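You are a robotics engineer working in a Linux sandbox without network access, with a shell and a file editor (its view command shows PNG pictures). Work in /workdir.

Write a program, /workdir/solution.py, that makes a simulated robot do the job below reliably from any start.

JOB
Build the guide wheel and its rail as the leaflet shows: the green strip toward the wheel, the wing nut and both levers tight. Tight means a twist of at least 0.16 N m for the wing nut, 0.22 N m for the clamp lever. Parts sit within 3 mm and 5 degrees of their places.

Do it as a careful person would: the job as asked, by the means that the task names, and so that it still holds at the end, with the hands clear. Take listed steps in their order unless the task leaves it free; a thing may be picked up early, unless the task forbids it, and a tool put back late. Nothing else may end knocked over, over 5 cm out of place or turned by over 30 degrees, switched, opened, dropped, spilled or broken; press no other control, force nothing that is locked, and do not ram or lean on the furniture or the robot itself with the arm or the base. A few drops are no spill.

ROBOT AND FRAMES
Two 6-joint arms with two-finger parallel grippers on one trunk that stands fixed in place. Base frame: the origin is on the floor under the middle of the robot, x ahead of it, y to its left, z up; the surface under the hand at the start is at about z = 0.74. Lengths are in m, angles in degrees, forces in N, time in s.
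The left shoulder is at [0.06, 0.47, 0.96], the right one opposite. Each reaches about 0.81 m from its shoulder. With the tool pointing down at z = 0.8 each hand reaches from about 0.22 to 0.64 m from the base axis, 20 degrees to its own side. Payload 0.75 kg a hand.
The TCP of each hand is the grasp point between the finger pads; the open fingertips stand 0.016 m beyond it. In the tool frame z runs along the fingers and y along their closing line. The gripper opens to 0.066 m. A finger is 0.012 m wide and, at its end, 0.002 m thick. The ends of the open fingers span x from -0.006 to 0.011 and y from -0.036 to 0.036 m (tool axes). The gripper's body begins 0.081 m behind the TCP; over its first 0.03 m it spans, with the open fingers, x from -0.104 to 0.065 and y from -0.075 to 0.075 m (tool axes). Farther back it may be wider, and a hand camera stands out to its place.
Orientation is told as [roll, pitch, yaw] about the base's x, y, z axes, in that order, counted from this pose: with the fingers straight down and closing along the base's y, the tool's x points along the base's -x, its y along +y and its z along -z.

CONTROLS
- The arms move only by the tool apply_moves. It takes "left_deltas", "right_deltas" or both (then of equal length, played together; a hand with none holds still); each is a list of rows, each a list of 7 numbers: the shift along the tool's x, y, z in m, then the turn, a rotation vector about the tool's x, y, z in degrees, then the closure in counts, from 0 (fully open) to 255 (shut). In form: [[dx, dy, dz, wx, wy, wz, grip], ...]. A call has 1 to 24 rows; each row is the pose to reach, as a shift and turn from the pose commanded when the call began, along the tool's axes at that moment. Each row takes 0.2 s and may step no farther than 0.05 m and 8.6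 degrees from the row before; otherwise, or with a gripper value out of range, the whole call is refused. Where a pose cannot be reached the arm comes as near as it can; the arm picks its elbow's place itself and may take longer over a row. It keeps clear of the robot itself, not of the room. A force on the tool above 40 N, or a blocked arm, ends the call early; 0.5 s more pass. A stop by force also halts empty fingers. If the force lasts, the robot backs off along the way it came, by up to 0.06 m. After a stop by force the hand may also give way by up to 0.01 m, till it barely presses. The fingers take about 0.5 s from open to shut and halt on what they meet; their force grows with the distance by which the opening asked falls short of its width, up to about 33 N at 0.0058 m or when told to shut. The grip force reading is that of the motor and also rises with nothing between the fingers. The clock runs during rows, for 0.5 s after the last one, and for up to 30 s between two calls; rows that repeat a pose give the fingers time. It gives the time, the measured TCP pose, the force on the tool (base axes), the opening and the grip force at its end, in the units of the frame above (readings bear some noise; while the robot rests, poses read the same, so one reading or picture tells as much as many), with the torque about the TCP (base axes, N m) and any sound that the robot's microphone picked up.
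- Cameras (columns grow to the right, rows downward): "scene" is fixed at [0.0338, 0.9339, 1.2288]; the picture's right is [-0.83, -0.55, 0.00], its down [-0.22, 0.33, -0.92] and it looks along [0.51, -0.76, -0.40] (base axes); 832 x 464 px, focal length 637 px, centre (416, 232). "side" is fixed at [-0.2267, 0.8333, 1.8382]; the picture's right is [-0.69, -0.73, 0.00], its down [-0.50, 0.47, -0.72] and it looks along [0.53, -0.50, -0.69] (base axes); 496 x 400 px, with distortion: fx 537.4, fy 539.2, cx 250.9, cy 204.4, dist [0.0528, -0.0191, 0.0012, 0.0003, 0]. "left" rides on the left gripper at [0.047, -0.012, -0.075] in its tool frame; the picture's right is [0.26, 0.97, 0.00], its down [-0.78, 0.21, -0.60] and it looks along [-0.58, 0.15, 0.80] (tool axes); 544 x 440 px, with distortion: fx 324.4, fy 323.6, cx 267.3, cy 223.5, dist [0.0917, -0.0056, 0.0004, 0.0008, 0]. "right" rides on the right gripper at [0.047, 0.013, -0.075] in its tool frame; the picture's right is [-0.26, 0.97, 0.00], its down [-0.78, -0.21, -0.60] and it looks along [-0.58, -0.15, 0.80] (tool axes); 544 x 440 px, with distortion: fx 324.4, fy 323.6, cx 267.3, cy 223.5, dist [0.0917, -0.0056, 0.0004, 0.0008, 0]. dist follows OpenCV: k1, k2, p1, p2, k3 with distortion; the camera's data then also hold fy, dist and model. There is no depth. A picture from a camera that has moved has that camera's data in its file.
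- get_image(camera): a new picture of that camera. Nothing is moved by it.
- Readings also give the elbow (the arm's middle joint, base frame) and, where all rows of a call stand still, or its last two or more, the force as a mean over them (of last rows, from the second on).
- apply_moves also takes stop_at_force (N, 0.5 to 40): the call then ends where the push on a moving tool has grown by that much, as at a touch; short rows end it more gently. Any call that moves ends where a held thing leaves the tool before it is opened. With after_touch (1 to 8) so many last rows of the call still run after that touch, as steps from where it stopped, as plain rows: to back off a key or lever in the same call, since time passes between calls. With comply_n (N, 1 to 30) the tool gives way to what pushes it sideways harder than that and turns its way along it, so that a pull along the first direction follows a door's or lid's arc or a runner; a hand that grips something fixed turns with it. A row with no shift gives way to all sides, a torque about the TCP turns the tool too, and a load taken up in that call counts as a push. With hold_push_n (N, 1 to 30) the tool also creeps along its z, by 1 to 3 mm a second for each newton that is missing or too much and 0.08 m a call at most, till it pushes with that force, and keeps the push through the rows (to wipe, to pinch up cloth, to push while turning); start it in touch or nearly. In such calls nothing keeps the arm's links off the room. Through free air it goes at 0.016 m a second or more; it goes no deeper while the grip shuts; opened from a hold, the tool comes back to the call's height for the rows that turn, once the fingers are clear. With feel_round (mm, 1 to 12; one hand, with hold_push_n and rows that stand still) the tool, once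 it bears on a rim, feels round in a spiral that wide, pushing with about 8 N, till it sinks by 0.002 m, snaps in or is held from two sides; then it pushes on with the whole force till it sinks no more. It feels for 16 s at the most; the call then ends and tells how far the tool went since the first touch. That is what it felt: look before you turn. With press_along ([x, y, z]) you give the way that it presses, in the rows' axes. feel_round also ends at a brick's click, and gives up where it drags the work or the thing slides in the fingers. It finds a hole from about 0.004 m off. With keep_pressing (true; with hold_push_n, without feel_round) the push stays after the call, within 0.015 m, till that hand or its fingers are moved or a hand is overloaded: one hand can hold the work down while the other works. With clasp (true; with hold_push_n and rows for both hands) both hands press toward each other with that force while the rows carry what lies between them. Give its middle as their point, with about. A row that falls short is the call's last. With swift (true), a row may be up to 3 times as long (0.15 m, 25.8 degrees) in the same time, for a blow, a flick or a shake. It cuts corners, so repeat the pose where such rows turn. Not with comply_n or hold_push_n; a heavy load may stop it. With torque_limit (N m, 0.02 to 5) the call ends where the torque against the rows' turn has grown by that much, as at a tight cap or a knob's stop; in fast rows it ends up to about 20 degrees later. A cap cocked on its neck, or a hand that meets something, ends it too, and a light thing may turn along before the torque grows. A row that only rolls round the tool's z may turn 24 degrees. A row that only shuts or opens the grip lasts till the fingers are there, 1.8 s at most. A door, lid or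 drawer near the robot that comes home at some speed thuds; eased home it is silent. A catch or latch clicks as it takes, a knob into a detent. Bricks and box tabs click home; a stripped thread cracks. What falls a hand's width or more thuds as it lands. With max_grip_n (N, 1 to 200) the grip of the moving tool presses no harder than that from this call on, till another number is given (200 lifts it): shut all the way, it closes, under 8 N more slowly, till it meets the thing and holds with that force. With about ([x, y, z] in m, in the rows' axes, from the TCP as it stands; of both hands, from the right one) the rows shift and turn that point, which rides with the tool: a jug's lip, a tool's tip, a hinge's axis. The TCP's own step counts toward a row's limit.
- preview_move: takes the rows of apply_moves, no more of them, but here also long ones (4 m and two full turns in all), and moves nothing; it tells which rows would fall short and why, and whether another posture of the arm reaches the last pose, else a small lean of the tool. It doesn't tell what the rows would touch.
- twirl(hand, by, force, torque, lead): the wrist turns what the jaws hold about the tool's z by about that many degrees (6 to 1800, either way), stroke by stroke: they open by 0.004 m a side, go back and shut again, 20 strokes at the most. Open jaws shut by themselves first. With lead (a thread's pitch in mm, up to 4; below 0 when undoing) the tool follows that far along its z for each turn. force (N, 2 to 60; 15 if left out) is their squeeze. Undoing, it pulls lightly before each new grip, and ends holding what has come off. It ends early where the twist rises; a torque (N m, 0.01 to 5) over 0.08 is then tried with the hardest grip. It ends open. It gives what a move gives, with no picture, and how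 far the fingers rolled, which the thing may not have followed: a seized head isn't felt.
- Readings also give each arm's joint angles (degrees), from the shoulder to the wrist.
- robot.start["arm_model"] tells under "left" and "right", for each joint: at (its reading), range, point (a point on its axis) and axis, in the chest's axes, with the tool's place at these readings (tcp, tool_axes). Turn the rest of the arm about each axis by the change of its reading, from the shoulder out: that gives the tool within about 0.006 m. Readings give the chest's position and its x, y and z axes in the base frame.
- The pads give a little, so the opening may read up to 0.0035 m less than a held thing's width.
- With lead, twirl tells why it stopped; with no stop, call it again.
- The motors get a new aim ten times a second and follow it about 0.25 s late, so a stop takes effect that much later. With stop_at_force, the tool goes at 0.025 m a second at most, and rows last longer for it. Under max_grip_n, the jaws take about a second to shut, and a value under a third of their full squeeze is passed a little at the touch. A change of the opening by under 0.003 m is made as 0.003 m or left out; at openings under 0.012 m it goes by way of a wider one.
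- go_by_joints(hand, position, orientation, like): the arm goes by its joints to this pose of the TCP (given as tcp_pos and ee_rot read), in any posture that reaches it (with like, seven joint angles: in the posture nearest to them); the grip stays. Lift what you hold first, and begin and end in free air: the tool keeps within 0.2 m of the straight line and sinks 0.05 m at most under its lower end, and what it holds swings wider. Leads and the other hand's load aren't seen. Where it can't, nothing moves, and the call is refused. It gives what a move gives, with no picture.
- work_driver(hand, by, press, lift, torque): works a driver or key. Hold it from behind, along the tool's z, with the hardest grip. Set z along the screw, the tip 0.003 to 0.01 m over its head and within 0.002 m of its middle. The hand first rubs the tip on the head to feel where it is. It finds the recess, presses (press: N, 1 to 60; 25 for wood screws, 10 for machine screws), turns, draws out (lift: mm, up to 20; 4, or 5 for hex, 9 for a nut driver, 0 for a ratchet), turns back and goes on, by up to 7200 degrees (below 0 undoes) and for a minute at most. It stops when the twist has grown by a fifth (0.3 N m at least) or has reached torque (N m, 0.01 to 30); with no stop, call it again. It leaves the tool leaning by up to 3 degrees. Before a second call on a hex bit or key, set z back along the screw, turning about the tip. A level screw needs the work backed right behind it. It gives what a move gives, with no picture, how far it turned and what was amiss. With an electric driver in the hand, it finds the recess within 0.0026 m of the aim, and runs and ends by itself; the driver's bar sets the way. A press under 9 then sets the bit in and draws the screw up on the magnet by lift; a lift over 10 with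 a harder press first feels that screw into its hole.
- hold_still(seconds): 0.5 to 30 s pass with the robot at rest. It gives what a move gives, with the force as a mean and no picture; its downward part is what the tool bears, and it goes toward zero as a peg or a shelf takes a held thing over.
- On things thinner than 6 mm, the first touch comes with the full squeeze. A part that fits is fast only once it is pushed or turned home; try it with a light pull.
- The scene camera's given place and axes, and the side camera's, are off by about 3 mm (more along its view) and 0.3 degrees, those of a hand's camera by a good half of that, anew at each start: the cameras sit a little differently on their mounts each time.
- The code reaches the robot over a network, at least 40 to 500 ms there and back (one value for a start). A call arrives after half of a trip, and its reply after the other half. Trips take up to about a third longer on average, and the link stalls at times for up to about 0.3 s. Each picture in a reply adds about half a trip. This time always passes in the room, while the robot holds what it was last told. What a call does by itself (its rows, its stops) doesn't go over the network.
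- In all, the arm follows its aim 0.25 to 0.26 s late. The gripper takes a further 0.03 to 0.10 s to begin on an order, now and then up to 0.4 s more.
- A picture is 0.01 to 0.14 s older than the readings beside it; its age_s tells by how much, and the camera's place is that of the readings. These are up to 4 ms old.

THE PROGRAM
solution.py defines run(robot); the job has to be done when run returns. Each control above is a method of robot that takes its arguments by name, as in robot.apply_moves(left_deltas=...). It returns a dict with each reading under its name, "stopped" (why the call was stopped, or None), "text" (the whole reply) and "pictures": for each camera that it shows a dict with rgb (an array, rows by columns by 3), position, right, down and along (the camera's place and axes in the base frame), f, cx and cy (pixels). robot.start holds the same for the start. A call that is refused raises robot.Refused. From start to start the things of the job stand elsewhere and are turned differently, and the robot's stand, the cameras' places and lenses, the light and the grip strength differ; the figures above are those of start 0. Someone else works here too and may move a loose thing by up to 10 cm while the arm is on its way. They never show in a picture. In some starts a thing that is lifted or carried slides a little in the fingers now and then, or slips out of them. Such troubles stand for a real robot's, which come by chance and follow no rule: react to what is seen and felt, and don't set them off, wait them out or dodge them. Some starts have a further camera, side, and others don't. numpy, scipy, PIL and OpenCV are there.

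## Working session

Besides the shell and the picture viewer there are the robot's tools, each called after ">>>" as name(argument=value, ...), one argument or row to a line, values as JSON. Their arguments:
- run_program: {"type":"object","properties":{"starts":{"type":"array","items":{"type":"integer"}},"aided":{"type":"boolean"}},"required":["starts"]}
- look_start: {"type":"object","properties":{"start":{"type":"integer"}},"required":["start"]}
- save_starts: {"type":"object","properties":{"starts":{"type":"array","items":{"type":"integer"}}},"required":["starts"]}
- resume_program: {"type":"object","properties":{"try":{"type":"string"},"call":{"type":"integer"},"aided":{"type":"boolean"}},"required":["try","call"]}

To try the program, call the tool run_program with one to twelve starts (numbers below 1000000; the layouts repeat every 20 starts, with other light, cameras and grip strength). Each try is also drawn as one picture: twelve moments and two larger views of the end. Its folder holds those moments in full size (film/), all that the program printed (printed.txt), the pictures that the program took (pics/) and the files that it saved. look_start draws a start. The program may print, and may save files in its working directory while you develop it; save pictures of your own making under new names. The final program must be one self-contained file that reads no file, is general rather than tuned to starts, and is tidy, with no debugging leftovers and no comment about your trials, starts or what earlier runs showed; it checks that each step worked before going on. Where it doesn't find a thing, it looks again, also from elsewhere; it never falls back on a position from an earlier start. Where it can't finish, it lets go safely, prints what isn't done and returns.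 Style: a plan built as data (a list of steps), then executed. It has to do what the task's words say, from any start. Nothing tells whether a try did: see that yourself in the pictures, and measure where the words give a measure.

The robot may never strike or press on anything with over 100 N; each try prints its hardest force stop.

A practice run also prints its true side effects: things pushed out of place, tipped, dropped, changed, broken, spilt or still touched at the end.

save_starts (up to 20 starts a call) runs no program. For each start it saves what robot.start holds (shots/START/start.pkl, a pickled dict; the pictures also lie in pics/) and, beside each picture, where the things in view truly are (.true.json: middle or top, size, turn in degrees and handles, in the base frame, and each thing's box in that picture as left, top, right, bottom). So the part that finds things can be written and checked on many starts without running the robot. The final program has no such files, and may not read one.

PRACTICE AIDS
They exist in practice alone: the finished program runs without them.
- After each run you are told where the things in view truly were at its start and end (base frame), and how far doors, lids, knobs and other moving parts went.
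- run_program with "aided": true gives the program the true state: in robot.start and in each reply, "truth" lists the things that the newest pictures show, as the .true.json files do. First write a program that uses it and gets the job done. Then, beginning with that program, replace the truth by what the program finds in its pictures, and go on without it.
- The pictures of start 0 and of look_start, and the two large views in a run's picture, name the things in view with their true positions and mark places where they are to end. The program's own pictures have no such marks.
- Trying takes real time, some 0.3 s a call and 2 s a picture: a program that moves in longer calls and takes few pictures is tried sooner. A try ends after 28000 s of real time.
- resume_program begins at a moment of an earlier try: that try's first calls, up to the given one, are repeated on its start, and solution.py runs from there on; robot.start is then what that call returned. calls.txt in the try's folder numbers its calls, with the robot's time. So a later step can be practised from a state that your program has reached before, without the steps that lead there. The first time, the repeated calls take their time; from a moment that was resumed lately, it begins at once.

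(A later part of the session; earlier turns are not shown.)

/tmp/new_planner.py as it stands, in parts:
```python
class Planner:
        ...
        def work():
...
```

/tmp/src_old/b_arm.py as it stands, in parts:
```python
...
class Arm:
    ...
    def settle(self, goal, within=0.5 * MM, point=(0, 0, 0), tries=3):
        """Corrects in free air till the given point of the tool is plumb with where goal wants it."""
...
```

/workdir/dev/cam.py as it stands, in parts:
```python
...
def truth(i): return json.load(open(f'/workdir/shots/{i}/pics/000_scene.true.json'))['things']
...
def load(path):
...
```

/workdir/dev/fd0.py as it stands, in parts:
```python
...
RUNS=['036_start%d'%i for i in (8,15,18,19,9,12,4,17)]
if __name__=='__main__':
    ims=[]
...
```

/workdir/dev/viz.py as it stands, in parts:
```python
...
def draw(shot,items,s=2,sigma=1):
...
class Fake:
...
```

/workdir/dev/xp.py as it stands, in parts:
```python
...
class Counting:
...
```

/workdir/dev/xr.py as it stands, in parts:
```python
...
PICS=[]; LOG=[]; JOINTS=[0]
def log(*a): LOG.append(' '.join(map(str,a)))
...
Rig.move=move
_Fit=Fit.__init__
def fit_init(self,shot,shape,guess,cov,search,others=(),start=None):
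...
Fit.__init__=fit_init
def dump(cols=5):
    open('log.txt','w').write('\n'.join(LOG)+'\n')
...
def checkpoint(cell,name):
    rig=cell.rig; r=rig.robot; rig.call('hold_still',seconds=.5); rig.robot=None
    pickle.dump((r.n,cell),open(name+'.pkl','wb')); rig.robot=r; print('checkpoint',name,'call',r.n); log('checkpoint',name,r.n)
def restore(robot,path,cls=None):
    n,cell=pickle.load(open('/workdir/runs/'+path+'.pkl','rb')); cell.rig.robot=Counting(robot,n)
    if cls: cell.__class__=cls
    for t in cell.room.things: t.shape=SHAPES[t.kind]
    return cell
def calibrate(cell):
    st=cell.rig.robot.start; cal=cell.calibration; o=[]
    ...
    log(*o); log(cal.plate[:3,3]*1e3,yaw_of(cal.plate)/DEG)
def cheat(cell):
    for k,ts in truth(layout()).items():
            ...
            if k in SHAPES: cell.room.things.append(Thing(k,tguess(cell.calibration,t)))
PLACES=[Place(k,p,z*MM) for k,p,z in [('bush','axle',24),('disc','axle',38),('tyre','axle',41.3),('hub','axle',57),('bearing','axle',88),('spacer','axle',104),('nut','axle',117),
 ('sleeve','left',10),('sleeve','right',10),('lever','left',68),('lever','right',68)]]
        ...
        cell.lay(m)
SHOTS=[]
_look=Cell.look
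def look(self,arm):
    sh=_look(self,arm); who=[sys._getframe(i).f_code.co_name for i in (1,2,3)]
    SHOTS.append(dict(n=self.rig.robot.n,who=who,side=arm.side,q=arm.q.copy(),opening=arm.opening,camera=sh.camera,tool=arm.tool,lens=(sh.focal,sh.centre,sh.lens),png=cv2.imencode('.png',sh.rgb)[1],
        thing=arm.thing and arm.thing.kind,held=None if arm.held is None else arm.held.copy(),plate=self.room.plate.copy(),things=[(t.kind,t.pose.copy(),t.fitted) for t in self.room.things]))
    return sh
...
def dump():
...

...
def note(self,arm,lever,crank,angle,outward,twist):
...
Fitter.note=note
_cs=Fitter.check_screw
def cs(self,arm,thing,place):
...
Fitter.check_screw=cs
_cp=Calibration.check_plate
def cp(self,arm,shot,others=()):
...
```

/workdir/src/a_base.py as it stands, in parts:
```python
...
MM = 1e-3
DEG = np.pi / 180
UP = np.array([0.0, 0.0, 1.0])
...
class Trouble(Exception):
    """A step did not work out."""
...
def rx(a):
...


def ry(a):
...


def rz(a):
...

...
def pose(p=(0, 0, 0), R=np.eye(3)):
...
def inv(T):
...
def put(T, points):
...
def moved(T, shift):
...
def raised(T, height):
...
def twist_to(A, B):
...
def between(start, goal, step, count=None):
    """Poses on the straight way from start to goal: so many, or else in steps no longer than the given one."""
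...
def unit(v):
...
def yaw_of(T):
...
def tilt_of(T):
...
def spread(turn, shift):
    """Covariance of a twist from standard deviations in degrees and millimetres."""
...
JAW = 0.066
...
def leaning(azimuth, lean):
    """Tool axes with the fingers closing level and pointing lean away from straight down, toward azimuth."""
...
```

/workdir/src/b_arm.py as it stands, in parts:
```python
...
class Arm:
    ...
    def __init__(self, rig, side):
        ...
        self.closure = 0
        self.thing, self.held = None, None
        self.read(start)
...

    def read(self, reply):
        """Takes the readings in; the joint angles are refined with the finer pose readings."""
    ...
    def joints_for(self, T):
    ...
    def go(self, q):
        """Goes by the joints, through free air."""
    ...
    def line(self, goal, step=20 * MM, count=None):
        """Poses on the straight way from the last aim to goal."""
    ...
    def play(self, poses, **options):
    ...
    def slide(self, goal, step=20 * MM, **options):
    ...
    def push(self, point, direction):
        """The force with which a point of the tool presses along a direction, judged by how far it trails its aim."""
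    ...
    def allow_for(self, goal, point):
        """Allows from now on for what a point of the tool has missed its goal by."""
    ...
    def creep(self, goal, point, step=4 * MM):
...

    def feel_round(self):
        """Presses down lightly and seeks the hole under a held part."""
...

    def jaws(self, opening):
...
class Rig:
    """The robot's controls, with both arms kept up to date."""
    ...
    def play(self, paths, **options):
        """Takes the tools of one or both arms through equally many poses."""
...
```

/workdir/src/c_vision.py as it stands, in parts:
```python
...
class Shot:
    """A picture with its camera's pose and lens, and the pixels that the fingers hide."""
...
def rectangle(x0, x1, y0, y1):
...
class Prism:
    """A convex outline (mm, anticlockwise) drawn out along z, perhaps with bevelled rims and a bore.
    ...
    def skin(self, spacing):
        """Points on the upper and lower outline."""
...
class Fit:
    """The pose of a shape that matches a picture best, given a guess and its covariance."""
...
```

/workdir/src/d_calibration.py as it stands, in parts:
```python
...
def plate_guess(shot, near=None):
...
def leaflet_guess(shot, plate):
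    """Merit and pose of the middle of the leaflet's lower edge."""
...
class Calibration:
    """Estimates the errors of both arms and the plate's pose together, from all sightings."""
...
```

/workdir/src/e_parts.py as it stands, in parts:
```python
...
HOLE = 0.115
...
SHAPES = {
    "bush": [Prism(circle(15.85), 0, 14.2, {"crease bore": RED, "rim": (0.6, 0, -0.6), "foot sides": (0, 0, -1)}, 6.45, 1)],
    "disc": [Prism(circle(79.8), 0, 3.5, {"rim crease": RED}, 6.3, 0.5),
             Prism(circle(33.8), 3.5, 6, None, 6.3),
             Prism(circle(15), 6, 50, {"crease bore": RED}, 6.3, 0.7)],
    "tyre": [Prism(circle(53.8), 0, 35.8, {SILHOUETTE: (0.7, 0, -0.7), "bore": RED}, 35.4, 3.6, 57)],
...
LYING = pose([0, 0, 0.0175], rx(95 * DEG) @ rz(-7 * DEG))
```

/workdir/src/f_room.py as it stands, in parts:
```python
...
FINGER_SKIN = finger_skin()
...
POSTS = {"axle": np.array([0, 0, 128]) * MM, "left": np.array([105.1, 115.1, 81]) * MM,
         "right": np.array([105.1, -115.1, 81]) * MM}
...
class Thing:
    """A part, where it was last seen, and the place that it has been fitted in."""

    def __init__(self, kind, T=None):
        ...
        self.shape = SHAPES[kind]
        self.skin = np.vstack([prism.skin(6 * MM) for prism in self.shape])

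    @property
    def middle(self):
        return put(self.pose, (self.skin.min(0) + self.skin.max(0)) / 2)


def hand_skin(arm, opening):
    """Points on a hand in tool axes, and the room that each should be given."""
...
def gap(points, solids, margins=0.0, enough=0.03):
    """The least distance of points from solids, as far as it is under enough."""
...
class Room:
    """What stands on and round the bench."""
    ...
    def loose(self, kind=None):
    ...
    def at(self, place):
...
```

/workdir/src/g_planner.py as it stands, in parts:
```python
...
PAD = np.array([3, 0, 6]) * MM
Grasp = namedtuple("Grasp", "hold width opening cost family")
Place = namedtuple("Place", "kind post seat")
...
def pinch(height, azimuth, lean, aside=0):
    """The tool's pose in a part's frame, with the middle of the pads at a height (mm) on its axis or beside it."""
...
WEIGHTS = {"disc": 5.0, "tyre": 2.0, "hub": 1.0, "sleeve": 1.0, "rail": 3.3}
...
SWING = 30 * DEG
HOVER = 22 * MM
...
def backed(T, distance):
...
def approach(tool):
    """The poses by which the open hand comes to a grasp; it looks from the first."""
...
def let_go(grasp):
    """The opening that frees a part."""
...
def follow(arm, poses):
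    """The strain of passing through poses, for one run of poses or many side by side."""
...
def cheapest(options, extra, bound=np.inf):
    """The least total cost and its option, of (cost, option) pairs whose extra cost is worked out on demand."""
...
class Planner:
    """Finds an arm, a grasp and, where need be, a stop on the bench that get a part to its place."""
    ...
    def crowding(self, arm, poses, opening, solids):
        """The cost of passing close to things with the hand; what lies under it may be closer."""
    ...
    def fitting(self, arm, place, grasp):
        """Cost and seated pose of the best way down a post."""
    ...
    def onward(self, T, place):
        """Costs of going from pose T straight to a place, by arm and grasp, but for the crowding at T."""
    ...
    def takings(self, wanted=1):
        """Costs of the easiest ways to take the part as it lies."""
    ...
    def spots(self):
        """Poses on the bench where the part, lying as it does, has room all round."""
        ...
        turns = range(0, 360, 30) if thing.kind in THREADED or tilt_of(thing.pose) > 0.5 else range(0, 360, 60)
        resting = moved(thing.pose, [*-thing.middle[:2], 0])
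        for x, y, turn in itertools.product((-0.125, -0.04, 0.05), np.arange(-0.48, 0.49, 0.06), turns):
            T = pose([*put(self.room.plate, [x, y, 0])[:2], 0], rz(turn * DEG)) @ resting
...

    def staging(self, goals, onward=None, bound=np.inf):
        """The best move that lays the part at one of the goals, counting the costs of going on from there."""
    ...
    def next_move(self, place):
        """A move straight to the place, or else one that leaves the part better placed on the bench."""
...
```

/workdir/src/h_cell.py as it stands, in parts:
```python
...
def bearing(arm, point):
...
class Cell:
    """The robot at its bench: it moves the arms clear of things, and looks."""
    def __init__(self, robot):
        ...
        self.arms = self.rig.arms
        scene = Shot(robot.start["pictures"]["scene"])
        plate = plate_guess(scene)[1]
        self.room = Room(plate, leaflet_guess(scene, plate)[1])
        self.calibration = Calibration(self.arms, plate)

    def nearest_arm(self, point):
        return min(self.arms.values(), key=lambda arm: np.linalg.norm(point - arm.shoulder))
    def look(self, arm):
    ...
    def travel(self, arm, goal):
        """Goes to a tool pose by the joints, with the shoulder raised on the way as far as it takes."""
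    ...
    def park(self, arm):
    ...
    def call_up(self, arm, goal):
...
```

```bash
cd /workdir; cat > src/j_handling.py <<'EOF'
from i_survey import *  # DEV


# ---------------------------------------------------------------- taking, laying and threading parts

STRIDE = 12 * MM
PRESS = 8 * MM
HOME = 2.5 * MM
MIDDLE = np.zeros(3)
TRIES = np.array([[0, 0, 0], [0, 0, 0], [1, 1, 0], [-1, -1, 0], [1, -1, 0], [-1, 1, 0], [0, 0, 0]]) * 1.3 * MM
SLIDES = [pose(PAD + UP * out * MM, ry(swing * DEG)) @ pose(-PAD) for out in (0, 5) for swing in (0, -9, 9, -18, 18)]


class Handler(Surveyor):
    """Takes parts up, lays them down and threads them on posts."""

    def check_lying(self, arm, thing):
        """Makes sure of a loose part's pose from close by."""
        doubt = spread(4 if thing.kind == "lever" else [0.3, 0.3, 5], [4, 4, 1.5])
        fit = self.fit(self.look(arm), thing, thing.pose, doubt, 10)
        if fit.score < 0.3:
            raise Trouble(f"the {thing.kind} is not where it was")
        thing.pose = fit.pose

    def check_hold(self, arm):
        """Makes sure of how a part sits in the fingers, in which it may have slid."""
        shot, axes = self.look(arm), np.kron(np.eye(2), arm.tool[:3, :3])
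        if not arm.holding:
            raise Trouble(f"the {arm.thing.kind} has slipped out")
        doubt = axes @ spread([1, 3, 1], [2, 0.7, 2]) @ axes.T
        fits = [self.fit(shot, arm.thing, arm.tool @ slide @ arm.held, doubt, 6) for slide in SLIDES]
        fit = max(fits, key=lambda fit: fit.support * (1.12 if fit is fits[0] else 1))
        self.note_fit("hold", shot, arm.thing, arm.tool @ arm.held, fit, fits)  # DEV
        arm.held = inv(arm.tool) @ fit.pose

    def check_post(self, arm, thing, place, heights):
        """Looks for a part on its post near some heights over its seat, and returns the height that it is at."""
        shot = self.look(arm)
        turns = np.arange(0, {"nut": 180, "lever": 360}.get(thing.kind, 1), 30) * DEG
        guesses = [pose(self.room.over(place.post, place.seat + height), rz(yaw_of(thing.pose) + turn))
                   for height in heights for turn in turns]
        fits = [self.fit(shot, thing, guess, spread([0.3, 0.3, 20], [1, 1, 3]), 8) for guess in guesses]
        fit = max(fits, key=lambda fit: fit.support)
        self.note_fit("post", shot, thing, guesses[0], fit, fits)  # DEV
        if fit.score < 0.25:
            raise Trouble(f"the {thing.kind} is not seen on its post")
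        height = fit.pose[2, 3] - self.room.plate[2, 3]
        thing.pose = pose(self.room.over(place.post, height), rz(yaw_of(fit.pose)))
        return height - place.seat

    def come_to(self, arm, thing, grasp):
        """Sets the open fingers round a part."""
        self.check_lying(arm, thing)
        arm.grasp = grasp
        arm.jaws(grasp.opening)
        arm.creep(approach(thing.pose @ grasp.hold)[1], PAD, 15 * MM)
        self.check_lying(arm, thing)
        tool = thing.pose @ grasp.hold
        arm.creep(raised(tool, 7 * MM), PAD)
        if not arm.settle(tool, PAD, 2.5 * MM):
            raise Trouble(f"the fingers do not get round the {thing.kind}")

    def shut(self, arm, thing):
        arm.jaws(0)
        if not -4.5 * MM < arm.opening - arm.grasp.width < 3.5 * MM:
            raise Trouble(f"the fingers do not hold the {thing.kind} as they should")
        arm.thing, arm.held = thing, inv(arm.tool) @ thing.pose
        arm.held[1, 3] -= put(arm.held @ arm.grasp.hold, PAD)[1]

    def lift(self, arm):
        """Lifts a held part straight up, off any post that it is on."""
        to_tips = put(self.room.plate, list(POSTS.values())) - put(arm.tool @ arm.held, MIDDLE)
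        arm.slide(raised(arm.tool, max([30 * MM, *(z + HOVER for x, y, z in to_tips if np.hypot(x, y) < 0.01)])), 8 * MM)

    def take(self, thing, move):
        arm, grasp = move.arm, move.grasp
        for T in [thing.pose] if move.goal is None else [move.goal, thing.pose]:
            self.glance(arm, put(T @ inv(thing.pose), thing.middle))
        self.in_work, self.room.fresh = thing, False
        self.call_up(arm, approach(thing.pose @ grasp.hold)[0])
        self.come_to(arm, thing, grasp)
        self.shut(arm, thing)
        arm.load = WEIGHTS.get(thing.kind, 0)
        self.lift(arm)
        self.check_hold(arm)

    def release(self, arm):
        """Eases off, lets go and backs away."""
        arm.load, tool = 0, arm.tool
        arm.go(arm.q)
        if arm.holding:
            arm.thing.pose = tool @ arm.held
        arm.jaws(let_go(arm.grasp))
        arm.thing = arm.grasp = None
        for T in approach(tool)[1::-1]:
            arm.go(arm.joints_for(T))
        arm.jaws(JAW)

    def lay(self, arm, goal):
        thing = arm.thing
        self.travel(arm, raised(goal, 30 * MM) @ arm.grasp.hold)
        self.check_hold(arm)
        tool = goal @ inv(arm.held)
        if follow(arm, approach(tool)) == np.inf:
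            tool = goal @ arm.grasp.hold
        lowest = min(put(tool @ arm.held, thing.skin)[:, 2].min(), put(tool, FINGER_SKIN)[:, 2].min() - 2 * MM)
        tool = raised(tool, self.room.plate[2, 3] - lowest)
        arm.creep(raised(tool, 8 * MM), PAD, 8 * MM)
        arm.slide(raised(tool, -1 * MM), 3 * MM)
        self.release(arm)
        thing.pose = moved(goal, (thing.middle - put(goal @ inv(thing.pose), thing.middle)) * [1, 1, 0])
        self.check_lying(arm, thing)

    def shift(self, thing, move):
        if move is None:
            raise Trouble(f"there is no way to move the {thing.kind}")
        self.take(thing, move)
        self.lay(move.arm, move.goal)

    def fetch(self, place):
        """Takes a part up so that it can go on its post, laying it down on the way where need be."""
        for _ in range(3):
            plans = [(*Planner(self.room, self.arms, thing).next_move(place), thing)
                     for thing in self.room.loose(place.kind)]
            if not plans:
                raise Trouble(f"no {place.kind} is found")
            cost, move, thing = min(plans, key=lambda plan: plan[0])
            self.note_plan(place, cost, move)  # DEV
            if move and move.goal is None:
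                self.take(thing, move)
                return move.arm
            self.shift(thing, move)
        raise Trouble(f"the {place.kind} cannot be taken so that it fits")

    def heights(self, holes, seated):
        """How far a held part is over its seated pose. holes tells for each hand the point that it answers for."""
        return {arm: (put(arm.tool @ arm.held, hole) - put(seated, hole))[2] for arm, hole in holes.items()}

    def bring(self, holes, goal, count=2):
        self.rig.play({arm: arm.line(goal @ inv(arm.held), count=count) for arm in holes})

    def check_holds(self, holes):
        for arm in holes:
            self.check_hold(arm)

    def sink(self, holes, seated, height, enough):
        """Lowers a held part toward a height, and feels round for the hole wherever it stays higher than enough."""
        self.bring(holes, raised(seated, height), 3)
        for arm in holes:
            if self.heights(holes, seated)[arm] > enough:
                arm.feel_round()
        return max(self.heights(holes, seated).values()) <= enough

    def enter(self, holes, seated, tip):
        """Gets a part that is held over its posts onto their tips."""
        for aside in TRIES:
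            self.check_holds(holes)
            for above in (14 * MM, 8 * MM, 3 * MM):
                goal = moved(seated, aside + UP * (tip + above))
                self.bring(holes, goal)
                for arm, hole in holes.items():
                    arm.allow_for(goal @ inv(arm.held), put(arm.held, hole))
            if self.sink(holes, moved(seated, aside), tip - PRESS, tip - 2.2 * MM):
                return
            self.bring(holes, raised(seated, tip + HOVER), 8)
        raise Trouble("a part does not go onto its post")

    def lower(self, holes, seated):
        """Takes a part down its posts to its seat."""
        setbacks = 0
        while (height := max(self.heights(holes, seated).values())) > HOME:
            setbacks += not self.sink(holes, seated, max(height - STRIDE, -5 * MM), max(height - 4 * MM, HOME))
            if setbacks > 2:
                raise Trouble("a part does not go down its post")

    def offer(self, arm, place):
        """Carries a part over its post; returns its seated pose and the height of the post's tip over that."""
        seated = Planner(self.room, self.arms, arm.thing).fitting(arm, place, arm.grasp)[1]
        if seated is None:
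            raise Trouble(f"the {place.kind} cannot be brought to its post")
        tip = POSTS[place.post][2] - place.seat
        self.travel(arm, raised(seated, tip + HOVER) @ arm.grasp.hold)
        return seated, tip

    def thread(self, place):
        """Puts a part on its post and sees that it sits on its seat."""
        arm = self.fetch(place)
        thing = arm.thing
        seated, tip = self.offer(arm, place)
        self.enter({arm: MIDDLE}, seated, tip)
        self.lower({arm: MIDDLE}, seated)
        self.release(arm)
        if abs(self.check_post(arm, thing, place, [0])) > HOME:
            raise Trouble(f"the {thing.kind} does not sit on its seat")
        thing.place = place
EOF
python3 - <<'EOF'
import re
def sub(f,a,b,n=1):
    s=open(f).read(); assert a in s,(f,a); open(f,'w').write(s.replace(a,b) if n==0 else s.replace(a,b,n))
sub('src/b_arm.py','self.thing, self.held = None, None','self.grasp = self.thing = self.held = None')
sub('src/b_arm.py','''    @property
    def mount(self):''','''    @property
    def holding(self):
        return self.thing is not None and self.opening > 0.4 * self.grasp.width

    @property
    def mount(self):''')
sub('src/b_arm.py','''    def feel_round(self):''','''    def settle(self, goal, point, tolerance):
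        for _ in range(4):
            self.creep(goal, point)
            if np.linalg.norm(put(goal, point) - put(self.tool, point)) < tolerance:
                return True
        return False

    def feel_round(self):''')
sub('src/h_cell.py','''        self.calibration = Calibration(self.arms, plate)
''','''        self.calibration = Calibration(self.arms, plate)
        self.in_work = None
''')
sub('src/g_planner.py','''        resting = moved(thing.pose, [*-thing.middle[:2], 0])
''','''        resting = moved(thing.pose, [*-thing.middle[:2], self.room.plate[2, 3] - put(thing.pose, thing.skin)[:, 2].min()])
''')
sub('src/f_room.py','''        self.skin = np.vstack([prism.skin(6 * MM) for prism in self.shape])''','''        self.skin = np.vstack([prism.skin(6 * MM) for prism in self.shape])''')
EOF
cat > src/k_rail.py <<'EOF'
from j_handling import *  # DEV


# ---------------------------------------------------------------- the rail

RAIL_SEAT = 52 * MM
RAIL_TIP = POSTS["left"][2] - RAIL_SEAT
ACROSS = rz(np.pi / 2)
RAIL_SEATED = pose([POSTS["left"][0], 0, RAIL_SEAT], ACROSS)
RAIL_READY = pose([-0.135, 0, 0], ACROSS)
RAIL_ROOM = [Prism(rectangle(-200, -70, -260, 260), 0, 1)]


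def end_grasp(arm, lean):
    """A pinch near the arm's own end of the rail, with the fingers leaning toward its middle."""
    hold = pose([arm.sign * 133 * MM, 4.3 * MM, 0]) @ pinch(13.5, 90 + 90 * arm.sign, lean)
    return Grasp(hold, 35 * MM, 56 * MM, ((lean - 25) / 15) ** 2, False)


def entry(roll):
    """The height over its seat that the rail gets down to while it is rolled."""
    return max(RAIL_TIP - 2.5 * MM - (9.2 * np.cos(roll) - 8.2) * MM / (np.sin(roll) + 1e-9), 0)


class RailFitter(Handler):
    """Lays the rail ready in front of the wheel, and lifts it onto the studs with both hands."""

    def clear_way(self):
        """Lays aside the loose levers that are in the rail's way, or that it would shut in."""
        plate = self.room.plate
        in_front = [(RAIL_ROOM, plate)]
        ahead = [(SHAPES["rail"], plate @ RAIL_SEATED),
                 *[(SHAPES["sleeve"], pose(self.room.over(side, 10 * MM))) for side in HANDS]]
        for lever in self.room.loose("lever"):
            later = Planner(self.room, self.arms, lever, ahead + in_front)
            if gap(put(lever.pose, lever.skin), in_front) < 0.01 or later.takings().min() > 6:
                place = Place("lever", self.nearest_arm(lever.middle).side, LEVER_SEAT)
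                now = Planner(self.room, self.arms, lever)
                self.shift(lever, now.staging(later.spots(), lambda T: later.onward(T, place))[1]
                           or now.staging(later.spots())[1])

    def rail_way(self, lying, goal):
        """The rail's poses from where it lies, over the wheel, to above the studs."""
        over = [pose(put(self.room.plate, [x, 0, 0.165]), goal[:3, :3]) for x in (-0.06, 0.06)]
        corners = [raised(lying, 30 * MM), raised(lying, 0.14), *over, raised(goal, RAIL_TIP + HOVER)]
        return np.array([T for a, b in itertools.pairwise(corners) for T in between(a, b, 12 * MM)])

    def rail_plan(self, rail, lying):
        """Grasps and goal: where the studs are far off, the rail is rolled toward the robot as far as need be."""
        planner = Planner(self.room, self.arms, rail)
        for roll in np.arange(0, 27, 1.5) * DEG:
            goal = self.room.plate @ RAIL_SEATED @ pose(R=rx(-roll))
            way = np.array([lying, *self.rail_way(lying, goal), raised(goal, entry(roll))])
            grasps = {arm: cheapest([(grasp.cost + follow(arm, way @ grasp.hold), grasp)
                                     for grasp in (end_grasp(arm, lean) for lean in range(20, 56, 5))],
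                                    lambda grasp: planner.crowding(arm, approach(lying @ grasp.hold), grasp.opening,
                                                                   planner.solids))[1]
                      for arm in self.arms.values()}
            if all(grasps.values()):
                return grasps, goal
        return None

    def ready_rail(self, rail):
        """Gets the rail to lie where both hands can take it, with the green strip toward the robot."""
        ready = self.room.plate @ RAIL_READY
        off = twist_to(ready, rail.pose)
        if np.abs(off[:3]).max() > 12 * DEG or np.abs(off[3:]).max() > 0.04 or not self.rail_plan(rail, rail.pose):
            planner = Planner(self.room, self.arms, rail)
            for y in (0, -0.03, 0.03, -0.06, 0.06):
                goal = moved(ready, [0, y, 0])
                if gap(put(goal, rail.skin), planner.solids) > 0.01 and self.rail_plan(rail, goal):
                    if move := planner.staging([goal])[1]:
                        return self.shift(rail, move)
            raise Trouble("the rail cannot be laid ready")

    def take_rail(self, rail, grasps):
        self.in_work, seen = rail, {}
        for arm, grasp in grasps.items():
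            self.travel(arm, approach(rail.pose @ grasp.hold)[0])
        for arm, grasp in grasps.items():
            self.come_to(arm, rail, grasp)
            seen[arm] = rail.pose
        for arm in grasps:
            rail.pose = seen[arm]
            self.shut(arm, rail)
            arm.load = WEIGHTS["rail"] / 2
        self.rig.play({arm: between(arm.tool, raised(arm.tool, 30 * MM), 0, 4) for arm in grasps})
        for arm in grasps:
            self.check_hold(arm)

    def check_holds(self, holes):
        """Two hands on the rail have to agree on where it is lengthwise."""
        super().check_holds(holes)
        poses = {arm: arm.tool @ arm.held for arm in holes}
        middle = np.mean([T[:3, 3] for T in poses.values()], 0)
        for arm, T in poses.items():
            arm.held = arm.held @ pose([put(inv(T), middle)[0], 0, 0])

    def seat_rail(self, goal, seated):
        """Gets the rail onto both studs and down them; a hand that cannot follow it down lets go."""
        holes = {arm: np.array([arm.sign * HOLE, 0, 0]) for arm in self.arms.values()}
        self.enter(holes, goal, RAIL_TIP)
        level = np.array([raised(seated, RAIL_TIP - PRESS), seated])
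        for arm in self.arms.values():
            if follow(arm, level @ arm.grasp.hold) == np.inf:
                self.release(arm)
                del holes[arm]
        if holes:
            self.bring(holes, level[0], 4)
            self.lower(holes, seated)
        for arm in holes:
            self.release(arm)

    def check_rail(self, rail):
        """Sees that both ends of the rail lie on their sleeves."""
        seated = self.room.plate @ RAIL_SEATED
        for arm in self.arms.values():
            fit = self.fit(self.look(arm), rail, seated, spread([3, 1, 0.3], [1, 1, 3]), 8)
            hole = [arm.sign * HOLE, 0, 0]
            if fit.score < 0.45 or np.abs(put(fit.pose, hole) - put(seated, hole)).max() > 3.5 * MM:
                raise Trouble("the rail does not lie on its sleeves")
        rail.pose = seated

    def fit_rail(self, place):
        if not self.room.loose("rail"):
            raise Trouble("the rail is not found")
        rail, = self.room.loose("rail")
        self.clear_way()
        self.ready_rail(rail)
        if not (plan := self.rail_plan(rail, rail.pose)):
            raise Trouble("the hands cannot take the rail by its ends")
        grasps, goal = plan
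        self.take_rail(rail, grasps)
        self.rig.play({arm: self.rail_way(rail.pose, goal) @ inv(arm.held) for arm in grasps})
        self.seat_rail(goal, self.room.plate @ RAIL_SEATED)
        self.check_rail(rail)
        rail.place = place
EOF
sed -i 's/^RAIL_SEAT = 52 \* MM/RAIL_SEAT, LEVER_SEAT = 52 * MM, 68 * MM/' src/k_rail.py
cat > src/l_screws.py <<'EOF'
from k_rail import *  # DEV


# ---------------------------------------------------------------- the wing nut and the levers

PITCH = 1.25 * MM
FORK_OPENING = 33 * MM
FORK_START, FORK_END = -70 * DEG, 160 * DEG
NUT_RUBS, NUT_TIGHT = 0.2, 0.8
HANDLE_HEIGHT = 38.5 * MM
CRANK_STEP = 20 * DEG
LEVER_RUBS, LEVER_TIGHT = 0.28, 0.65
Crank = namedtuple("Crank", "radius lean depth")
CRANKS = [(((46 - radius) / 10) ** 2 + (lean / 30) ** 2 + (10 - depth) / 3, Crank(radius * MM, lean * DEG, depth * MM))
          for radius in range(30, 51, 4) for lean in range(15, 61, 3) for depth in (10, 7, 4, 1)]


def fingertip(crank):
    """The point between the shut fingers that is kept level with a lever's handle."""
    return np.array([3.5 * MM, 0, 15.9 * MM - crank.depth])


class ScrewFitter(RailFitter):
    """Starts the nut and the levers on their threads, runs them down and tightens them."""

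    def start_thread(self, place):
        """Sets a part on its post, turns it a little, and lets go once a light pull does not lift it."""
        arm = self.fetch(place)
        thing, holes = arm.thing, {arm: MIDDLE}
        seated, tip = self.offer(arm, place)
        turned = seated @ pose(R=rz(-SWING))
        for _ in range(3):
            self.enter(holes, seated, tip)
            arm.play(between(raised(seated, tip - PRESS), raised(turned, tip - PRESS), 0, 8) @ inv(arm.held))
            height = self.heights(holes, seated)[arm]
            self.bring(holes, raised(turned, height + 10 * MM), 4)
            if self.heights(holes, seated)[arm] < height + 3 * MM:
                self.release(arm)
                self.check_post(arm, thing, place, [height])
                thing.place = place
                return
            self.bring(holes, raised(turned, tip + HOVER), 4)
            arm.play(between(raised(turned, tip + HOVER), raised(seated, tip + HOVER), 0, 8) @ inv(arm.held))
        raise Trouble(f"the {thing.kind} does not take its thread")

    def check_screw(self, arm, thing):
        """Sees how far a part on its thread is turned, and returns its height over its seat."""
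        height = thing.pose[2, 3] - self.room.over(thing.place.post, thing.place.seat)[2]
        return self.check_post(arm, thing, thing.place, [height])

    def turn_nut(self, place):
        """Turns the wing nut by half turns, with the half open fingers as a fork on its wings."""
        nut = self.room.at(place)
        arm = self.nearest_arm(nut.pose[:3, 3])
        azimuth = bearing(arm, nut.pose[:3, 3])

        def fork(lean):
            return backed(pose(nut.pose[:3, 3] + UP * 6 * MM, leaning(azimuth, lean)), 16 * MM)

        lean = min(np.arange(10, 36, 2) * DEG, key=lambda lean: follow(arm, [fork(lean)]) + (lean / (10 * DEG)) ** 2)
        self.call_up(arm, backed(fork(lean), 30 * MM))
        self.check_screw(arm, nut)
        arm.creep(backed(fork(lean), 8 * MM), PAD)
        for _ in range(24):
            arm.settle(fork(lean), PAD, 2 * MM)
            left = self.check_screw(arm, nut)
            rest = arm.aim[5]
            arm.roll(FORK_START + (azimuth - yaw_of(nut.pose) - FORK_START) % np.pi)
            arm.jaws(FORK_OPENING)
            twist = 0
            while arm.aim[5] - rest < FORK_END - DEG and twist < NUT_TIGHT:
                step = 3 * DEG if twist > NUT_RUBS else np.pi if left > 2.5 * MM else 15 * DEG
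                arm.roll(min(step, rest + FORK_END - arm.aim[5]))
                twist = -arm.torque @ arm.tool[:3, 2]
            arm.roll(-15 * DEG)
            arm.jaws(JAW)
            arm.roll(rest - arm.aim[5])
            if twist >= NUT_TIGHT:
                break
        arm.slide(backed(fork(lean), 30 * MM))
        if twist < NUT_TIGHT or abs(self.check_screw(arm, nut)) > HOME:
            raise Trouble("the wing nut does not get tight on its seat")

    def crank_pose(self, arm, lever, crank, angle):
        point = lever.pose[:3, 3] + rz(angle) @ [crank.radius, 0, HANDLE_HEIGHT]
        return pose(point, leaning(bearing(arm, lever.pose[:3, 3]), crank.lean)) @ pose(-fingertip(crank))

    def best_crank(self, arm, lever, angle):
        """How the shut fingers best stand beside a lever, at an angle round it."""
        planner = Planner(self.room, self.arms, lever)
        solids = planner.solids + [(lever.shape[:2], raised(lever.pose, 2 * MM))]
        tools = [self.crank_pose(arm, lever, crank, angle) for _, crank in CRANKS]
        costs = follow(arm, [tools]) + [cost for cost, _ in CRANKS]
        i = cheapest(zip(costs, range(len(tools))), lambda i: planner.crowding(arm, [tools[i]], 0, solids) / 2)[1]
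        if i is None:
            raise Trouble("the fingers cannot get round a lever")
        return CRANKS[i][1]

    def crank_round(self, arm, lever):
        """Pushes a lever's handle clockwise with the shut fingers, for a turn or two; tells whether it got tight."""
        angle = yaw_of(lever.pose) + 2.5 * CRANK_STEP
        cranks = [self.best_crank(arm, lever, angle - i * CRANK_STEP) for i in range(18)]
        start = self.crank_pose(arm, lever, cranks[0], angle)
        self.travel(arm, raised(start, 30 * MM))
        arm.jaws(0)
        for above in (20 * MM, 8 * MM, 0):
            arm.creep(raised(start, above), fingertip(cranks[0]))
        gone, twist = 0, 0
        while gone < 2.1 * 2 * np.pi and twist < LEVER_TIGHT:
            gone += CRANK_STEP / 4 if twist > LEVER_RUBS else CRANK_STEP
            index, part = divmod(gone / CRANK_STEP + 1e-6, 1)
            crank = Crank(*np.array([cranks[int(index + i) % 18] for i in (0, 1)]).T @ [1 - part, part])
            arm.slide(raised(self.crank_pose(arm, lever, crank, angle - gone), -PITCH * gone / (2 * np.pi)), 8 * MM)
            outward = (put(arm.tool, fingertip(crank)) - lever.pose[:3, 3]) * [1, 1, 0]
            twist = arm.push(fingertip(crank), np.cross(unit(outward), UP)) * np.linalg.norm(outward)
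            if twist > LEVER_RUBS:
                arm.trim = arm.trim - 0.5 * unit(outward) * max(np.linalg.norm(outward) - crank.radius - 2 * MM, 0)
            self.note(arm, lever, crank, angle - gone, outward, twist)  # DEV
        arm.slide(self.crank_pose(arm, lever, crank, np.arctan2(outward[1], outward[0]) + CRANK_STEP / 2), 8 * MM)
        arm.slide(raised(arm.tool, 30 * MM), 10 * MM)
        arm.jaws(JAW)
        return twist >= LEVER_TIGHT

    def turn_lever(self, place):
        lever, arm, tight = self.room.at(place), self.arms[place.post], False
        for _ in range(8):
            self.face(arm, lever.pose[:3, 3] + UP * 25 * MM, 0.17, 15, lowest=0)
            if abs(self.check_screw(arm, lever)) < HOME and tight:
                return
            tight = self.crank_round(arm, lever)
        raise Trouble("a lever does not get tight on its seat")
EOF
cat > src/m_job.py <<'EOF'
from l_screws import *  # DEV


# ---------------------------------------------------------------- the job

ATTEMPTS = 6


class Fitter(ScrewFitter):
    """Does the steps of the job, and gets things back in order when one goes wrong."""

    def put_down(self, arm):
        """Lays a held part on a free spot."""
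        self.lift(arm)
        planner = Planner(self.room, self.arms, arm.thing)
        ways = [(approach(T @ arm.grasp.hold), T) for T in planner.spots()]
        way = cheapest([(follow(arm, way[0]), way) for way in ways],
                       lambda way: planner.crowding(arm, way[0], let_go(arm.grasp), planner.solids))[1]
        if way is None:
            raise Trouble(f"there is no room to put the {arm.thing.kind} down")
        self.lay(arm, way[1])

    def free_hands(self):
        """Puts down what is held, and gets the open hands away from the work."""
        for arm in self.arms.values():
            if arm.holding:
                self.put_down(arm)
            elif arm.grasp:
                self.release(arm)
            elif arm.closure:
                arm.slide(backed(arm.tool, 30 * MM), 10 * MM)
                arm.jaws(JAW)

    def recover(self):
        self.free_hands()
        if self.in_work and not self.in_work.place:
            self.relocate(self.in_work)
        elif self.room.missing and self.room.things:
            self.survey()

    def attempt(self, step):
        """Tries a step till it has worked, and tells whether it has."""
        for tried in range(ATTEMPTS):
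            try:
                if tried:
                    self.recover()
                step.action(self, *step.places)
                return True
            except Trouble as trouble:
                print(f"{step.title}: {trouble}")
                self.note_trouble(step, trouble)  # DEV
        return False

    def stand_clear(self):
        self.free_hands()
        for arm in self.arms.values():
            self.park(arm)


Step = namedtuple("Step", "title action places", defaults=[()])
WHEEL = [Place(kind, "axle", seat * MM)
         for kind, seat in (("bush", 24), ("disc", 38), ("tyre", 41.3), ("hub", 57), ("bearing", 88), ("spacer", 104))]
NUT = Place("nut", "axle", 117 * MM)
PLAN = [
    Step("calibrate the arms on the base plate", Fitter.calibrate),
    Step("find the parts", Fitter.survey),
    *[Step(f"put the {place.kind} on the axle", Fitter.thread, [place]) for place in WHEEL],
    Step("start the wing nut on the axle", Fitter.start_thread, [NUT]),
    Step("tighten the wing nut", Fitter.turn_nut, [NUT]),
    Step("make way for the rail", Fitter.clear_way),
    *[Step(f"put a sleeve on the {side} stud", Fitter.thread, [Place("sleeve", side, 10 * MM)]) for side in HANDS],
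    Step("put the rail on the studs", Fitter.fit_rail, [Place("rail", "left", RAIL_SEAT)]),
    *[Step(f"{verb} the {side} lever", action, [Place("lever", side, LEVER_SEAT)])
      for side in HANDS for verb, action in (("start", Fitter.start_thread), ("tighten", Fitter.turn_lever))],
    Step("take the hands away", Fitter.stand_clear),
]


def run(robot):
    fitter = Fitter(robot)
    for number, step in enumerate(PLAN):
        if not fitter.attempt(step):
            fitter.attempt(PLAN[-1])
            print("Not done:", "; ".join(step.title for step in PLAN[number:-1]))
            return
    print("The guide wheel and its rail are built.")
EOF
python3 - <<'EOF'
s=open('/workdir/dev/xr.py').read()
a=s.index('_Fit=Fit.__init__'); b=s.index('def dump(cols=5)')
s=s[:a]+'''def note_fit(self,who,shot,thing,guess,fit,fits=()):
    tw=twist_to(guess,fit.pose); im=draw(shot,[(thing.shape,fit.pose)],1)
    cv2.putText(im,'%d %s %s %.2f/%d'%(len(PICS),who,thing.kind,fit.score,fit.count),(4,16),0,.6,(255,255,0),2); PICS.append(im)
    log('   see',len(PICS)-1,'s%d'%(len(SHOTS)-1),who,thing.kind,'%.2f/%d'%(fit.score,fit.count),(tw[:3]/DEG).round(1),(tw[3:]*1e3).round(1),'sd',(np.sqrt(np.diag(fit.covariance))[3:]*1e3).round(2),'at',(fit.pose[:3,3]*1e3).round(1),'yaw %.0f'%(yaw_of(fit.pose)/DEG),
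        *(['#%d of'%fits.index(fit),np.round([f.support for f in fits]).astype(int)] if len(fits)>1 and fit is not fits[0] else []))
Cell.note_fit=note_fit
_fit=Surveyor.fit
def fit_(self,shot,thing,guess,*a,**k):
    f=_fit(self,shot,thing,guess,*a,**k); who=sys._getframe(1).f_code.co_name
    if who.startswith('check_') and who not in('check_hold','check_post'): note_fit(self,who[6:],shot,thing,guess,f)
    return f
Surveyor.fit=fit_
Cell.note_find=lambda self,thing,m,s,T: log('   find',thing.kind,'%.2f*%.2f'%(m,s),(T[:3,3]*1e3).round(),'yaw %.0f'%(yaw_of(T)/DEG))
def note_glance(self,shots,strange):
    log('   glance s%d'%(len(SHOTS)-1),len(shots),'%.2f'%cv2.blur(strange,(5,5)).max())
Cell.note_glance=note_glance
Cell.note_plan=lambda self,p,c,m: log('PLAN',p.kind,p.post,'%.1f'%c,m and (m.arm.side,m.grasp.family,round(m.grasp.width*1e3),m.goal is not None and (m.goal[:3,3]*1e3).round()))
def note_trouble(self,step,t):
    import traceback
    log('TROUBLE n%d'%self.rig.robot.n,step.title,t,'<',*['%s:%d'%(f.name,f.lineno) for f in traceback.extract_tb(t.__traceback__)[::-1][:5]])
Cell.note_trouble=note_trouble
'''+s[b:]
a=s.index('def calibrate(cell)'); b=s.index('def cheat(cell)'); s=s[:a]+s[b:]
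a=s.index('PLACES=[Place'); b=s.index('SHOTS=[]'); s=s[:a]+s[b:]
a=s.index('_cs=Fitter.check_screw'); b=s.index('_cp=Calibration'); s=s[:a]+s[b:]
s=s.replace("thing=arm.thing and arm.thing.kind,","thing=arm.thing and arm.thing.kind,work=self.in_work and self.in_work.kind,leaflet=self.room.leaflet,").replace("t.fitted) for t in","bool(t.place)) for t in").replace("for i in (1,2,3)]","for i in (1,2,3,4)]")
s=s.replace("if cls: cell.__class__=cls","cell.__class__=Fitter").replace("for t in cell.room.things: t.shape=SHAPES[t.kind]","for t in cell.room.things+cell.room.missing: t.shape=SHAPES[t.kind]; t.skin=Thing(t.kind).skin")
s=s.replace("print('checkpoint',name,'call',r.n); ","")
s+='''
def job(robot,resume=None,last=99):
    "whole plan with a checkpoint after each step; resume='RUN/sNN' goes on after that step"
    import traceback
    try:
        cell=restore(robot,resume) if resume else Fitter(Counting(robot)); t0=time.time()
        for i,step in enumerate(PLAN):
            if resume and i<=int(resume[-2:]) or i>last: continue
            log('STEP',i,step.title)
            if not cell.attempt(step): cell.attempt(PLAN[-1]); print('NOT DONE from',i,step.title); break
            checkpoint(cell,'s%02d'%i)
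        else: print('done')
    except Exception: print(traceback.format_exc()[-900:]); log(traceback.format_exc())
    finally: dump()
'''
open('/workdir/dev/xr.py','w').write(s)
EOF
cat > dev/pt.py <<'EOF'
"offline walk through the plan with true poses"
from xr import *
from viz import Fake
from cam import start
def world(i):
    st=start(i); c=Dry.__new__(Dry); c.rig=Rig(Fake(st)); c.arms=c.rig.arms; c.in_work=None; sh=Shot(st['pictures']['scene']); ax=pickle.load(open('/workdir/dev/axles.pkl','rb'))[i]
    ax=np.round((ax-[.03,.04])/.05)*.05+[.03,.04]
    try: L=pickle.load(open(f'/tmp/leaf{i}.pkl','rb'))
    except OSError: L=leaflet_guess(sh,plate_guess(sh)[1])[1]; pickle.dump(L,open(f'/tmp/leaf{i}.pkl','wb'))
    c.room=room=Room(pose([*ax,BENCH]),L); room.missing=[]; c.o=[]
    for k,ts in truth(i).items():
        for t in ts:
            if k=='leaflet': continue
            T=pose([*t['centre'][:2],BENCH],rz(t['yaw']*DEG))
            if k=='lever' and t['centre'][2]>.755: T=T@pose([-.023,.0215,0.001])@LYING@pose(R=rz(9*DEG))
            elif k=='lever': T=T@pose([-.023,.0215,0])@LYING
            if k=='rail': T=T@pose([0,.0043,0],rz(np.pi))
            room.things.append(Thing(k,T))
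    return c
class Dry(Fitter):
    def note_plan(s,p,c,m): s.o.append('%s %.1f'%(p.kind[:3],c))
    def take(s,thing,move): move.arm.thing=thing; move.arm.grasp=move.grasp; s.o.append(move.arm.side[0]+'%d'%np.degrees(np.arccos(-(thing.pose@move.grasp.hold)[2,2])))
    def lay(s,arm,goal): arm.thing.pose=goal; s.o.append('%s>(%.0f,%.0f)'%(arm.thing.kind[:3],*put(inv(s.room.plate),arm.thing.middle)[:2]*100))
    def do(s,step):
        a=step.action.__name__
        if a in('thread','start_thread'):
            p=step.places[0]; t=s.fetch(p).thing; t.pose=pose(s.room.over(p.post,p.seat)); t.place=p
            if t.kind=='lever':
                cr=[s.best_crank(s.arms[p.post],t,k*CRANK_STEP) for k in range(18)]; s.o.append('crank r%.0f d%.0f'%(min(c.radius for c in cr)*1e3,min(c.depth for c in cr)*1e3))
        elif a=='clear_way': s.clear_way()
        elif a=='fit_rail':
            r,=s.room.loose('rail'); s.ready_rail(r); g,goal=s.rail_plan(r,r.pose); s.o.append('roll %.0f'%(tilt_of(goal)/DEG)); r.pose=s.room.plate@RAIL_SEATED; r.place=step.places[0]
        else: return
        s.o.append('|')
if __name__=='__main__':
  for i in map(int,sys.argv[1:]):
    c=world(i); t0=time.time()
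    try:
        for step in PLAN: c.do(step)
    except Trouble as e: c.o.append('!!!! %s'%e)
    print(i,*c.o,'%.0fs'%(time.time()-t0),flush=True)
EOF
cd dev; (python3 pt.py 0 1 2 3 4 5 6 7 8 9 > /tmp/p1.txt 2>&1 &  python3 pt.py 10 11 12 13 14 15 16 17 18 19 > /tmp/p2.txt 2>&1; wait); cat /tmp/p1.txt /tmp/p2.txt
```

```text
0 bus 0.6 r35 | dis 0.3 l19 | tyr 1.7 l40 | hub 0.1 l25 | bea 1.0 r35 | spa 0.8 l19 | nut 0.4 l19 | | sle inf !!!! there is no way to move the sleeve 12s
1 bus 0.5 r29 | dis 0.5 l29 | tyr 4.7 l50 | hub 0.5 l29 | bea 0.5 r25 | spa 0.5 l29 | nut 1.2 l29 | | sle 2.9 r25 sle>(-12,6) sle 0.4 l29 | sle 0.3 r25 | r10 rai>(-14,0) roll 3 | lev 6.5 r35 lev>(-12,0) lev 2.3 l35 crank r42 d10 | lev 10.3 r39 lev>(5,-48) lev 2.1 r35 crank r42 d10 | 37s
2 bus 0.3 r29 | dis 0.4 l19 | tyr 2.0 r40 | hub 0.1 l25 | bea 0.3 l25 | spa 0.4 l19 | nut 0.6 l14 | | sle 3.1 r19 sle>(-12,-6) sle 0.1 l25 | sle 0.5 r25 | r10 rai>(-14,0) roll 0 | lev 6.4 r16 lev>(-12,6) lev 2.6 l35 crank r46 d10 | lev 2.1 r35 crank r46 d10 | 34s
3 bus 0.6 r29 | dis 0.6 l29 | tyr 1.8 l40 | hub 0.2 r29 | bea 0.2 r25 | spa 1.2 l35 | nut 1.0 l29 | | sle 0.2 l25 | sle 0.5 r25 | r29 rai>(-14,0) roll 0 | lev 5.6 r7 lev>(-13,12) lev 1.9 l35 crank r42 d10 | lev 4.7 r8 lev>(-4,-48) lev 1.6 r35 crank r46 d10 | 29s
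4 bus 0.4 r29 | dis 0.9 l35 | tyr 1.7 l40 | hub 0.5 l35 | bea 0.6 r25 | spa 1.4 l35 | nut 1.8 l35 | | sle 0.5 r29 | sle 0.5 r19 | r10 rai>(-14,0) roll 0 | lev 2.5 r35 crank r42 d10 | lev 1.7 r35 crank r46 d10 | 14s
5 bus 0.5 r29 | dis 0.3 l19 | tyr 1.8 l40 | hub 0.0 l25 | bea 0.3 r19 | spa 0.4 l19 | nut 0.3 l19 | | sle 2.8 r19 sle>(-12,-0) sle 0.0 l25 | sle 3.9 r45 | r10 rai>(-14,0) roll 0 | lev 5.4 r12 lev>(-12,6) lev 1.9 l35 crank r42 d10 | lev 2.4 r35 crank r42 d10 | 35s
6 bus 0.5 r29 | dis 0.4 l19 | tyr 2.0 l40 | hub 0.0 l25 | bea 0.6 r25 | spa 0.8 l19 | nut 0.3 l14 | r8 lev>(-4,-42) r37 lev>(5,-48) | sle 2.7 r25 sle>(-12,6) sle 0.2 l19 | sle 0.3 r19 | r10 rai>(-14,0) roll 0 | lev 5.4 r21 lev>(-12,12) lev 1.6 l35 crank r46 d10 | lev 1.7 r35 crank r46 d10 | 44s
7 bus 0.5 r29 | dis 0.5 l25 | tyr 2.1 l40 | hub 0.0 l25 | bea 0.2 r19 | spa 0.6 l19 | nut 0.3 l19 | | sle 0.0 l25 | sle 0.3 r19 | r10 rai>(-14,0) roll 0 | lev 5.1 r8 lev>(-12,-18) lev 2.0 l35 crank r46 d10 | lev 4.8 r8 lev>(-12,-24) lev 1.7 r35 crank r46 d10 | 29s
8 bus 0.6 r29 | dis 5.0 l50 | tyr 4.0 l50 | hub 3.4 l19 hub>(-12,24) hub 0.6 r35 | bea 0.6 r25 | spa 0.4 r25 | nut 3.1 l14 nut>(-12,12) nut 0.2 r19 | r24 lev>(-4,-48) | sle 8.6 r25 sle>(-12,12) sle 6.1 l50 | sle 0.4 r25 | r10 rai>(-14,0) roll 19 | lev inf !!!! there is no way to move the lever 36s
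9 bus 0.6 r29 | dis 0.5 l25 | tyr 1.9 l40 | hub 0.1 l19 | bea 0.2 r19 | spa 0.8 l19 | nut 1.0 l14 | r2 lev>(-4,-36) | sle 2.7 r25 sle>(-12,6) sle 0.2 l19 | sle 0.5 r25 | r10 rai>(-14,0) roll 0 | lev 5.4 r21 lev>(-12,12) lev 1.6 l35 crank r46 d10 | lev 2.1 r35 crank r46 d10 | 38s
10 bus 0.5 r29 | dis 0.2 l19 | tyr 1.8 r40 | hub 0.0 l25 | bea 0.6 r25 | spa 0.4 l25 | nut 0.7 l19 | | sle 2.9 r19 sle>(-12,0) sle 0.0 l25 | sle 2.9 r45 | r10 rai>(-14,0) roll 0 | lev 5.1 r18 lev>(-13,6) lev 1.9 l35 crank r42 d10 | lev 2.4 r35 crank r42 d10 | 34s
11 bus 0.2 l29 | dis 0.3 l25 | tyr 1.8 l40 | hub 0.0 l25 | bea 0.4 r19 | spa 0.6 l19 | nut 0.9 l25 | | sle 2.9 r40 | sle 0.5 r25 | r10 rai>(-14,0) roll 0 | lev 4.8 r2 lev>(-13,12) lev 1.8 l35 crank r46 d10 | lev 3.1 r35 crank r46 d10 | 26s
12 bus 0.4 r29 | dis 0.5 l25 | tyr 2.1 l40 | hub 0.5 l25 | bea 0.5 r19 | spa 0.6 l19 | nut 0.3 l19 | | sle 2.8 r25 sle>(-12,0) sle 0.2 l19 | sle 0.1 r29 | r10 rai>(-14,0) roll 0 | lev 5.1 r8 lev>(-12,-18) lev 2.1 l35 crank r46 d10 | lev 5.0 r6 lev>(-12,-42) lev 1.8 r35 crank r46 d10 | 37s
13 bus 0.7 r29 | dis 0.4 l19 | tyr 2.0 l40 | hub 0.1 l25 | bea 0.4 r19 | spa 0.8 l19 | nut 2.9 l40 | r18 lev>(5,-48) | sle 2.8 r19 sle>(-12,-6) sle 0.0 l25 | sle 0.5 r25 | r10 rai>(-14,0) roll 0 | lev 5.7 r21 lev>(-12,12) lev 1.6 l35 crank r46 d10 | lev 1.6 r35 crank r46 d10 | 40s
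14 bus 0.9 r40 | dis 0.4 l19 | tyr 2.0 l25 | hub 0.0 l25 | bea 0.8 r35 | spa 0.5 l19 | nut 0.4 l14 | r8 lev>(-4,-48) | sle 2.6 r19 sle>(-12,-12) sle 0.0 l25 | sle 0.8 r35 | r19 rai>(-14,0) roll 0 | lev 5.1 r8 lev>(-12,-18) lev 2.1 l35 crank r46 d10 | lev 7.3 r12 lev>(-12,-30) lev 3.1 r35 crank r42 d10 | 38s
15 bus 0.5 r29 | dis 0.4 l19 | tyr 2.0 l40 | hub 0.2 l19 | bea 0.1 r25 | spa 0.4 l25 | nut 3.9 l10 nut>(-12,-6) nut 0.2 l19 | r39 lev>(-12,-42) | sle 0.1 l19 | sle 0.4 r25 | r10 rai>(-14,0) roll 0 | lev 4.7 r20 lev>(-12,6) lev 1.5 l35 crank r46 d10 | lev 4.8 r8 lev>(-4,-42) lev 1.7 r35 crank r42 d10 | 38s
16 bus 0.1 l29 | dis 0.1 r29 | tyr 1.8 l40 | hub 0.2 l29 | bea 0.7 r25 | spa 0.9 l29 | nut 1.2 l29 | | sle 3.1 r19 sle>(-12,0) sle 0.1 l25 | sle 0.5 r25 | r10 rai>(-14,0) roll 0 | lev 5.0 r7 lev>(-12,12) lev 1.8 l35 crank r42 d10 | lev 3.3 r35 crank r46 d10 | 29s
17 bus 0.8 r40 | dis 0.3 l19 | tyr 2.0 l40 | hub 0.0 l25 | bea 0.2 l29 | spa 0.8 l19 | nut 0.5 l14 | r2 lev>(-4,-30) | sle 2.6 r19 sle>(-12,-6) sle 0.0 l25 | sle 0.4 r25 | r10 rai>(-14,0) roll 0 | lev 5.6 r8 lev>(-12,-18) lev 2.5 l35 crank r46 d10 | lev 2.2 r35 crank r42 d10 | 33s
18 bus 0.4 r29 | dis 0.3 l19 | tyr 1.9 l40 | hub 0.0 l25 | bea 0.3 l29 | spa 0.4 l19 | nut 0.5 l19 | r44 lev>(5,-24) r8 lev>(-4,-42) | sle 0.0 l25 | sle 0.2 r29 | r10 rai>(-14,0) roll 0 | lev 5.1 r25 lev>(-13,12) lev 1.7 l35 crank r42 d10 | lev 1.8 r35 crank r42 d10 | 32s
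19 bus 0.6 r29 | dis 1.4 l40 | tyr 1.6 l40 | hub 1.1 l40 | bea 0.5 r19 | spa 0.8 r29 | nut 2.6 l40 | !!!! there is no way to move the lever 11s
```

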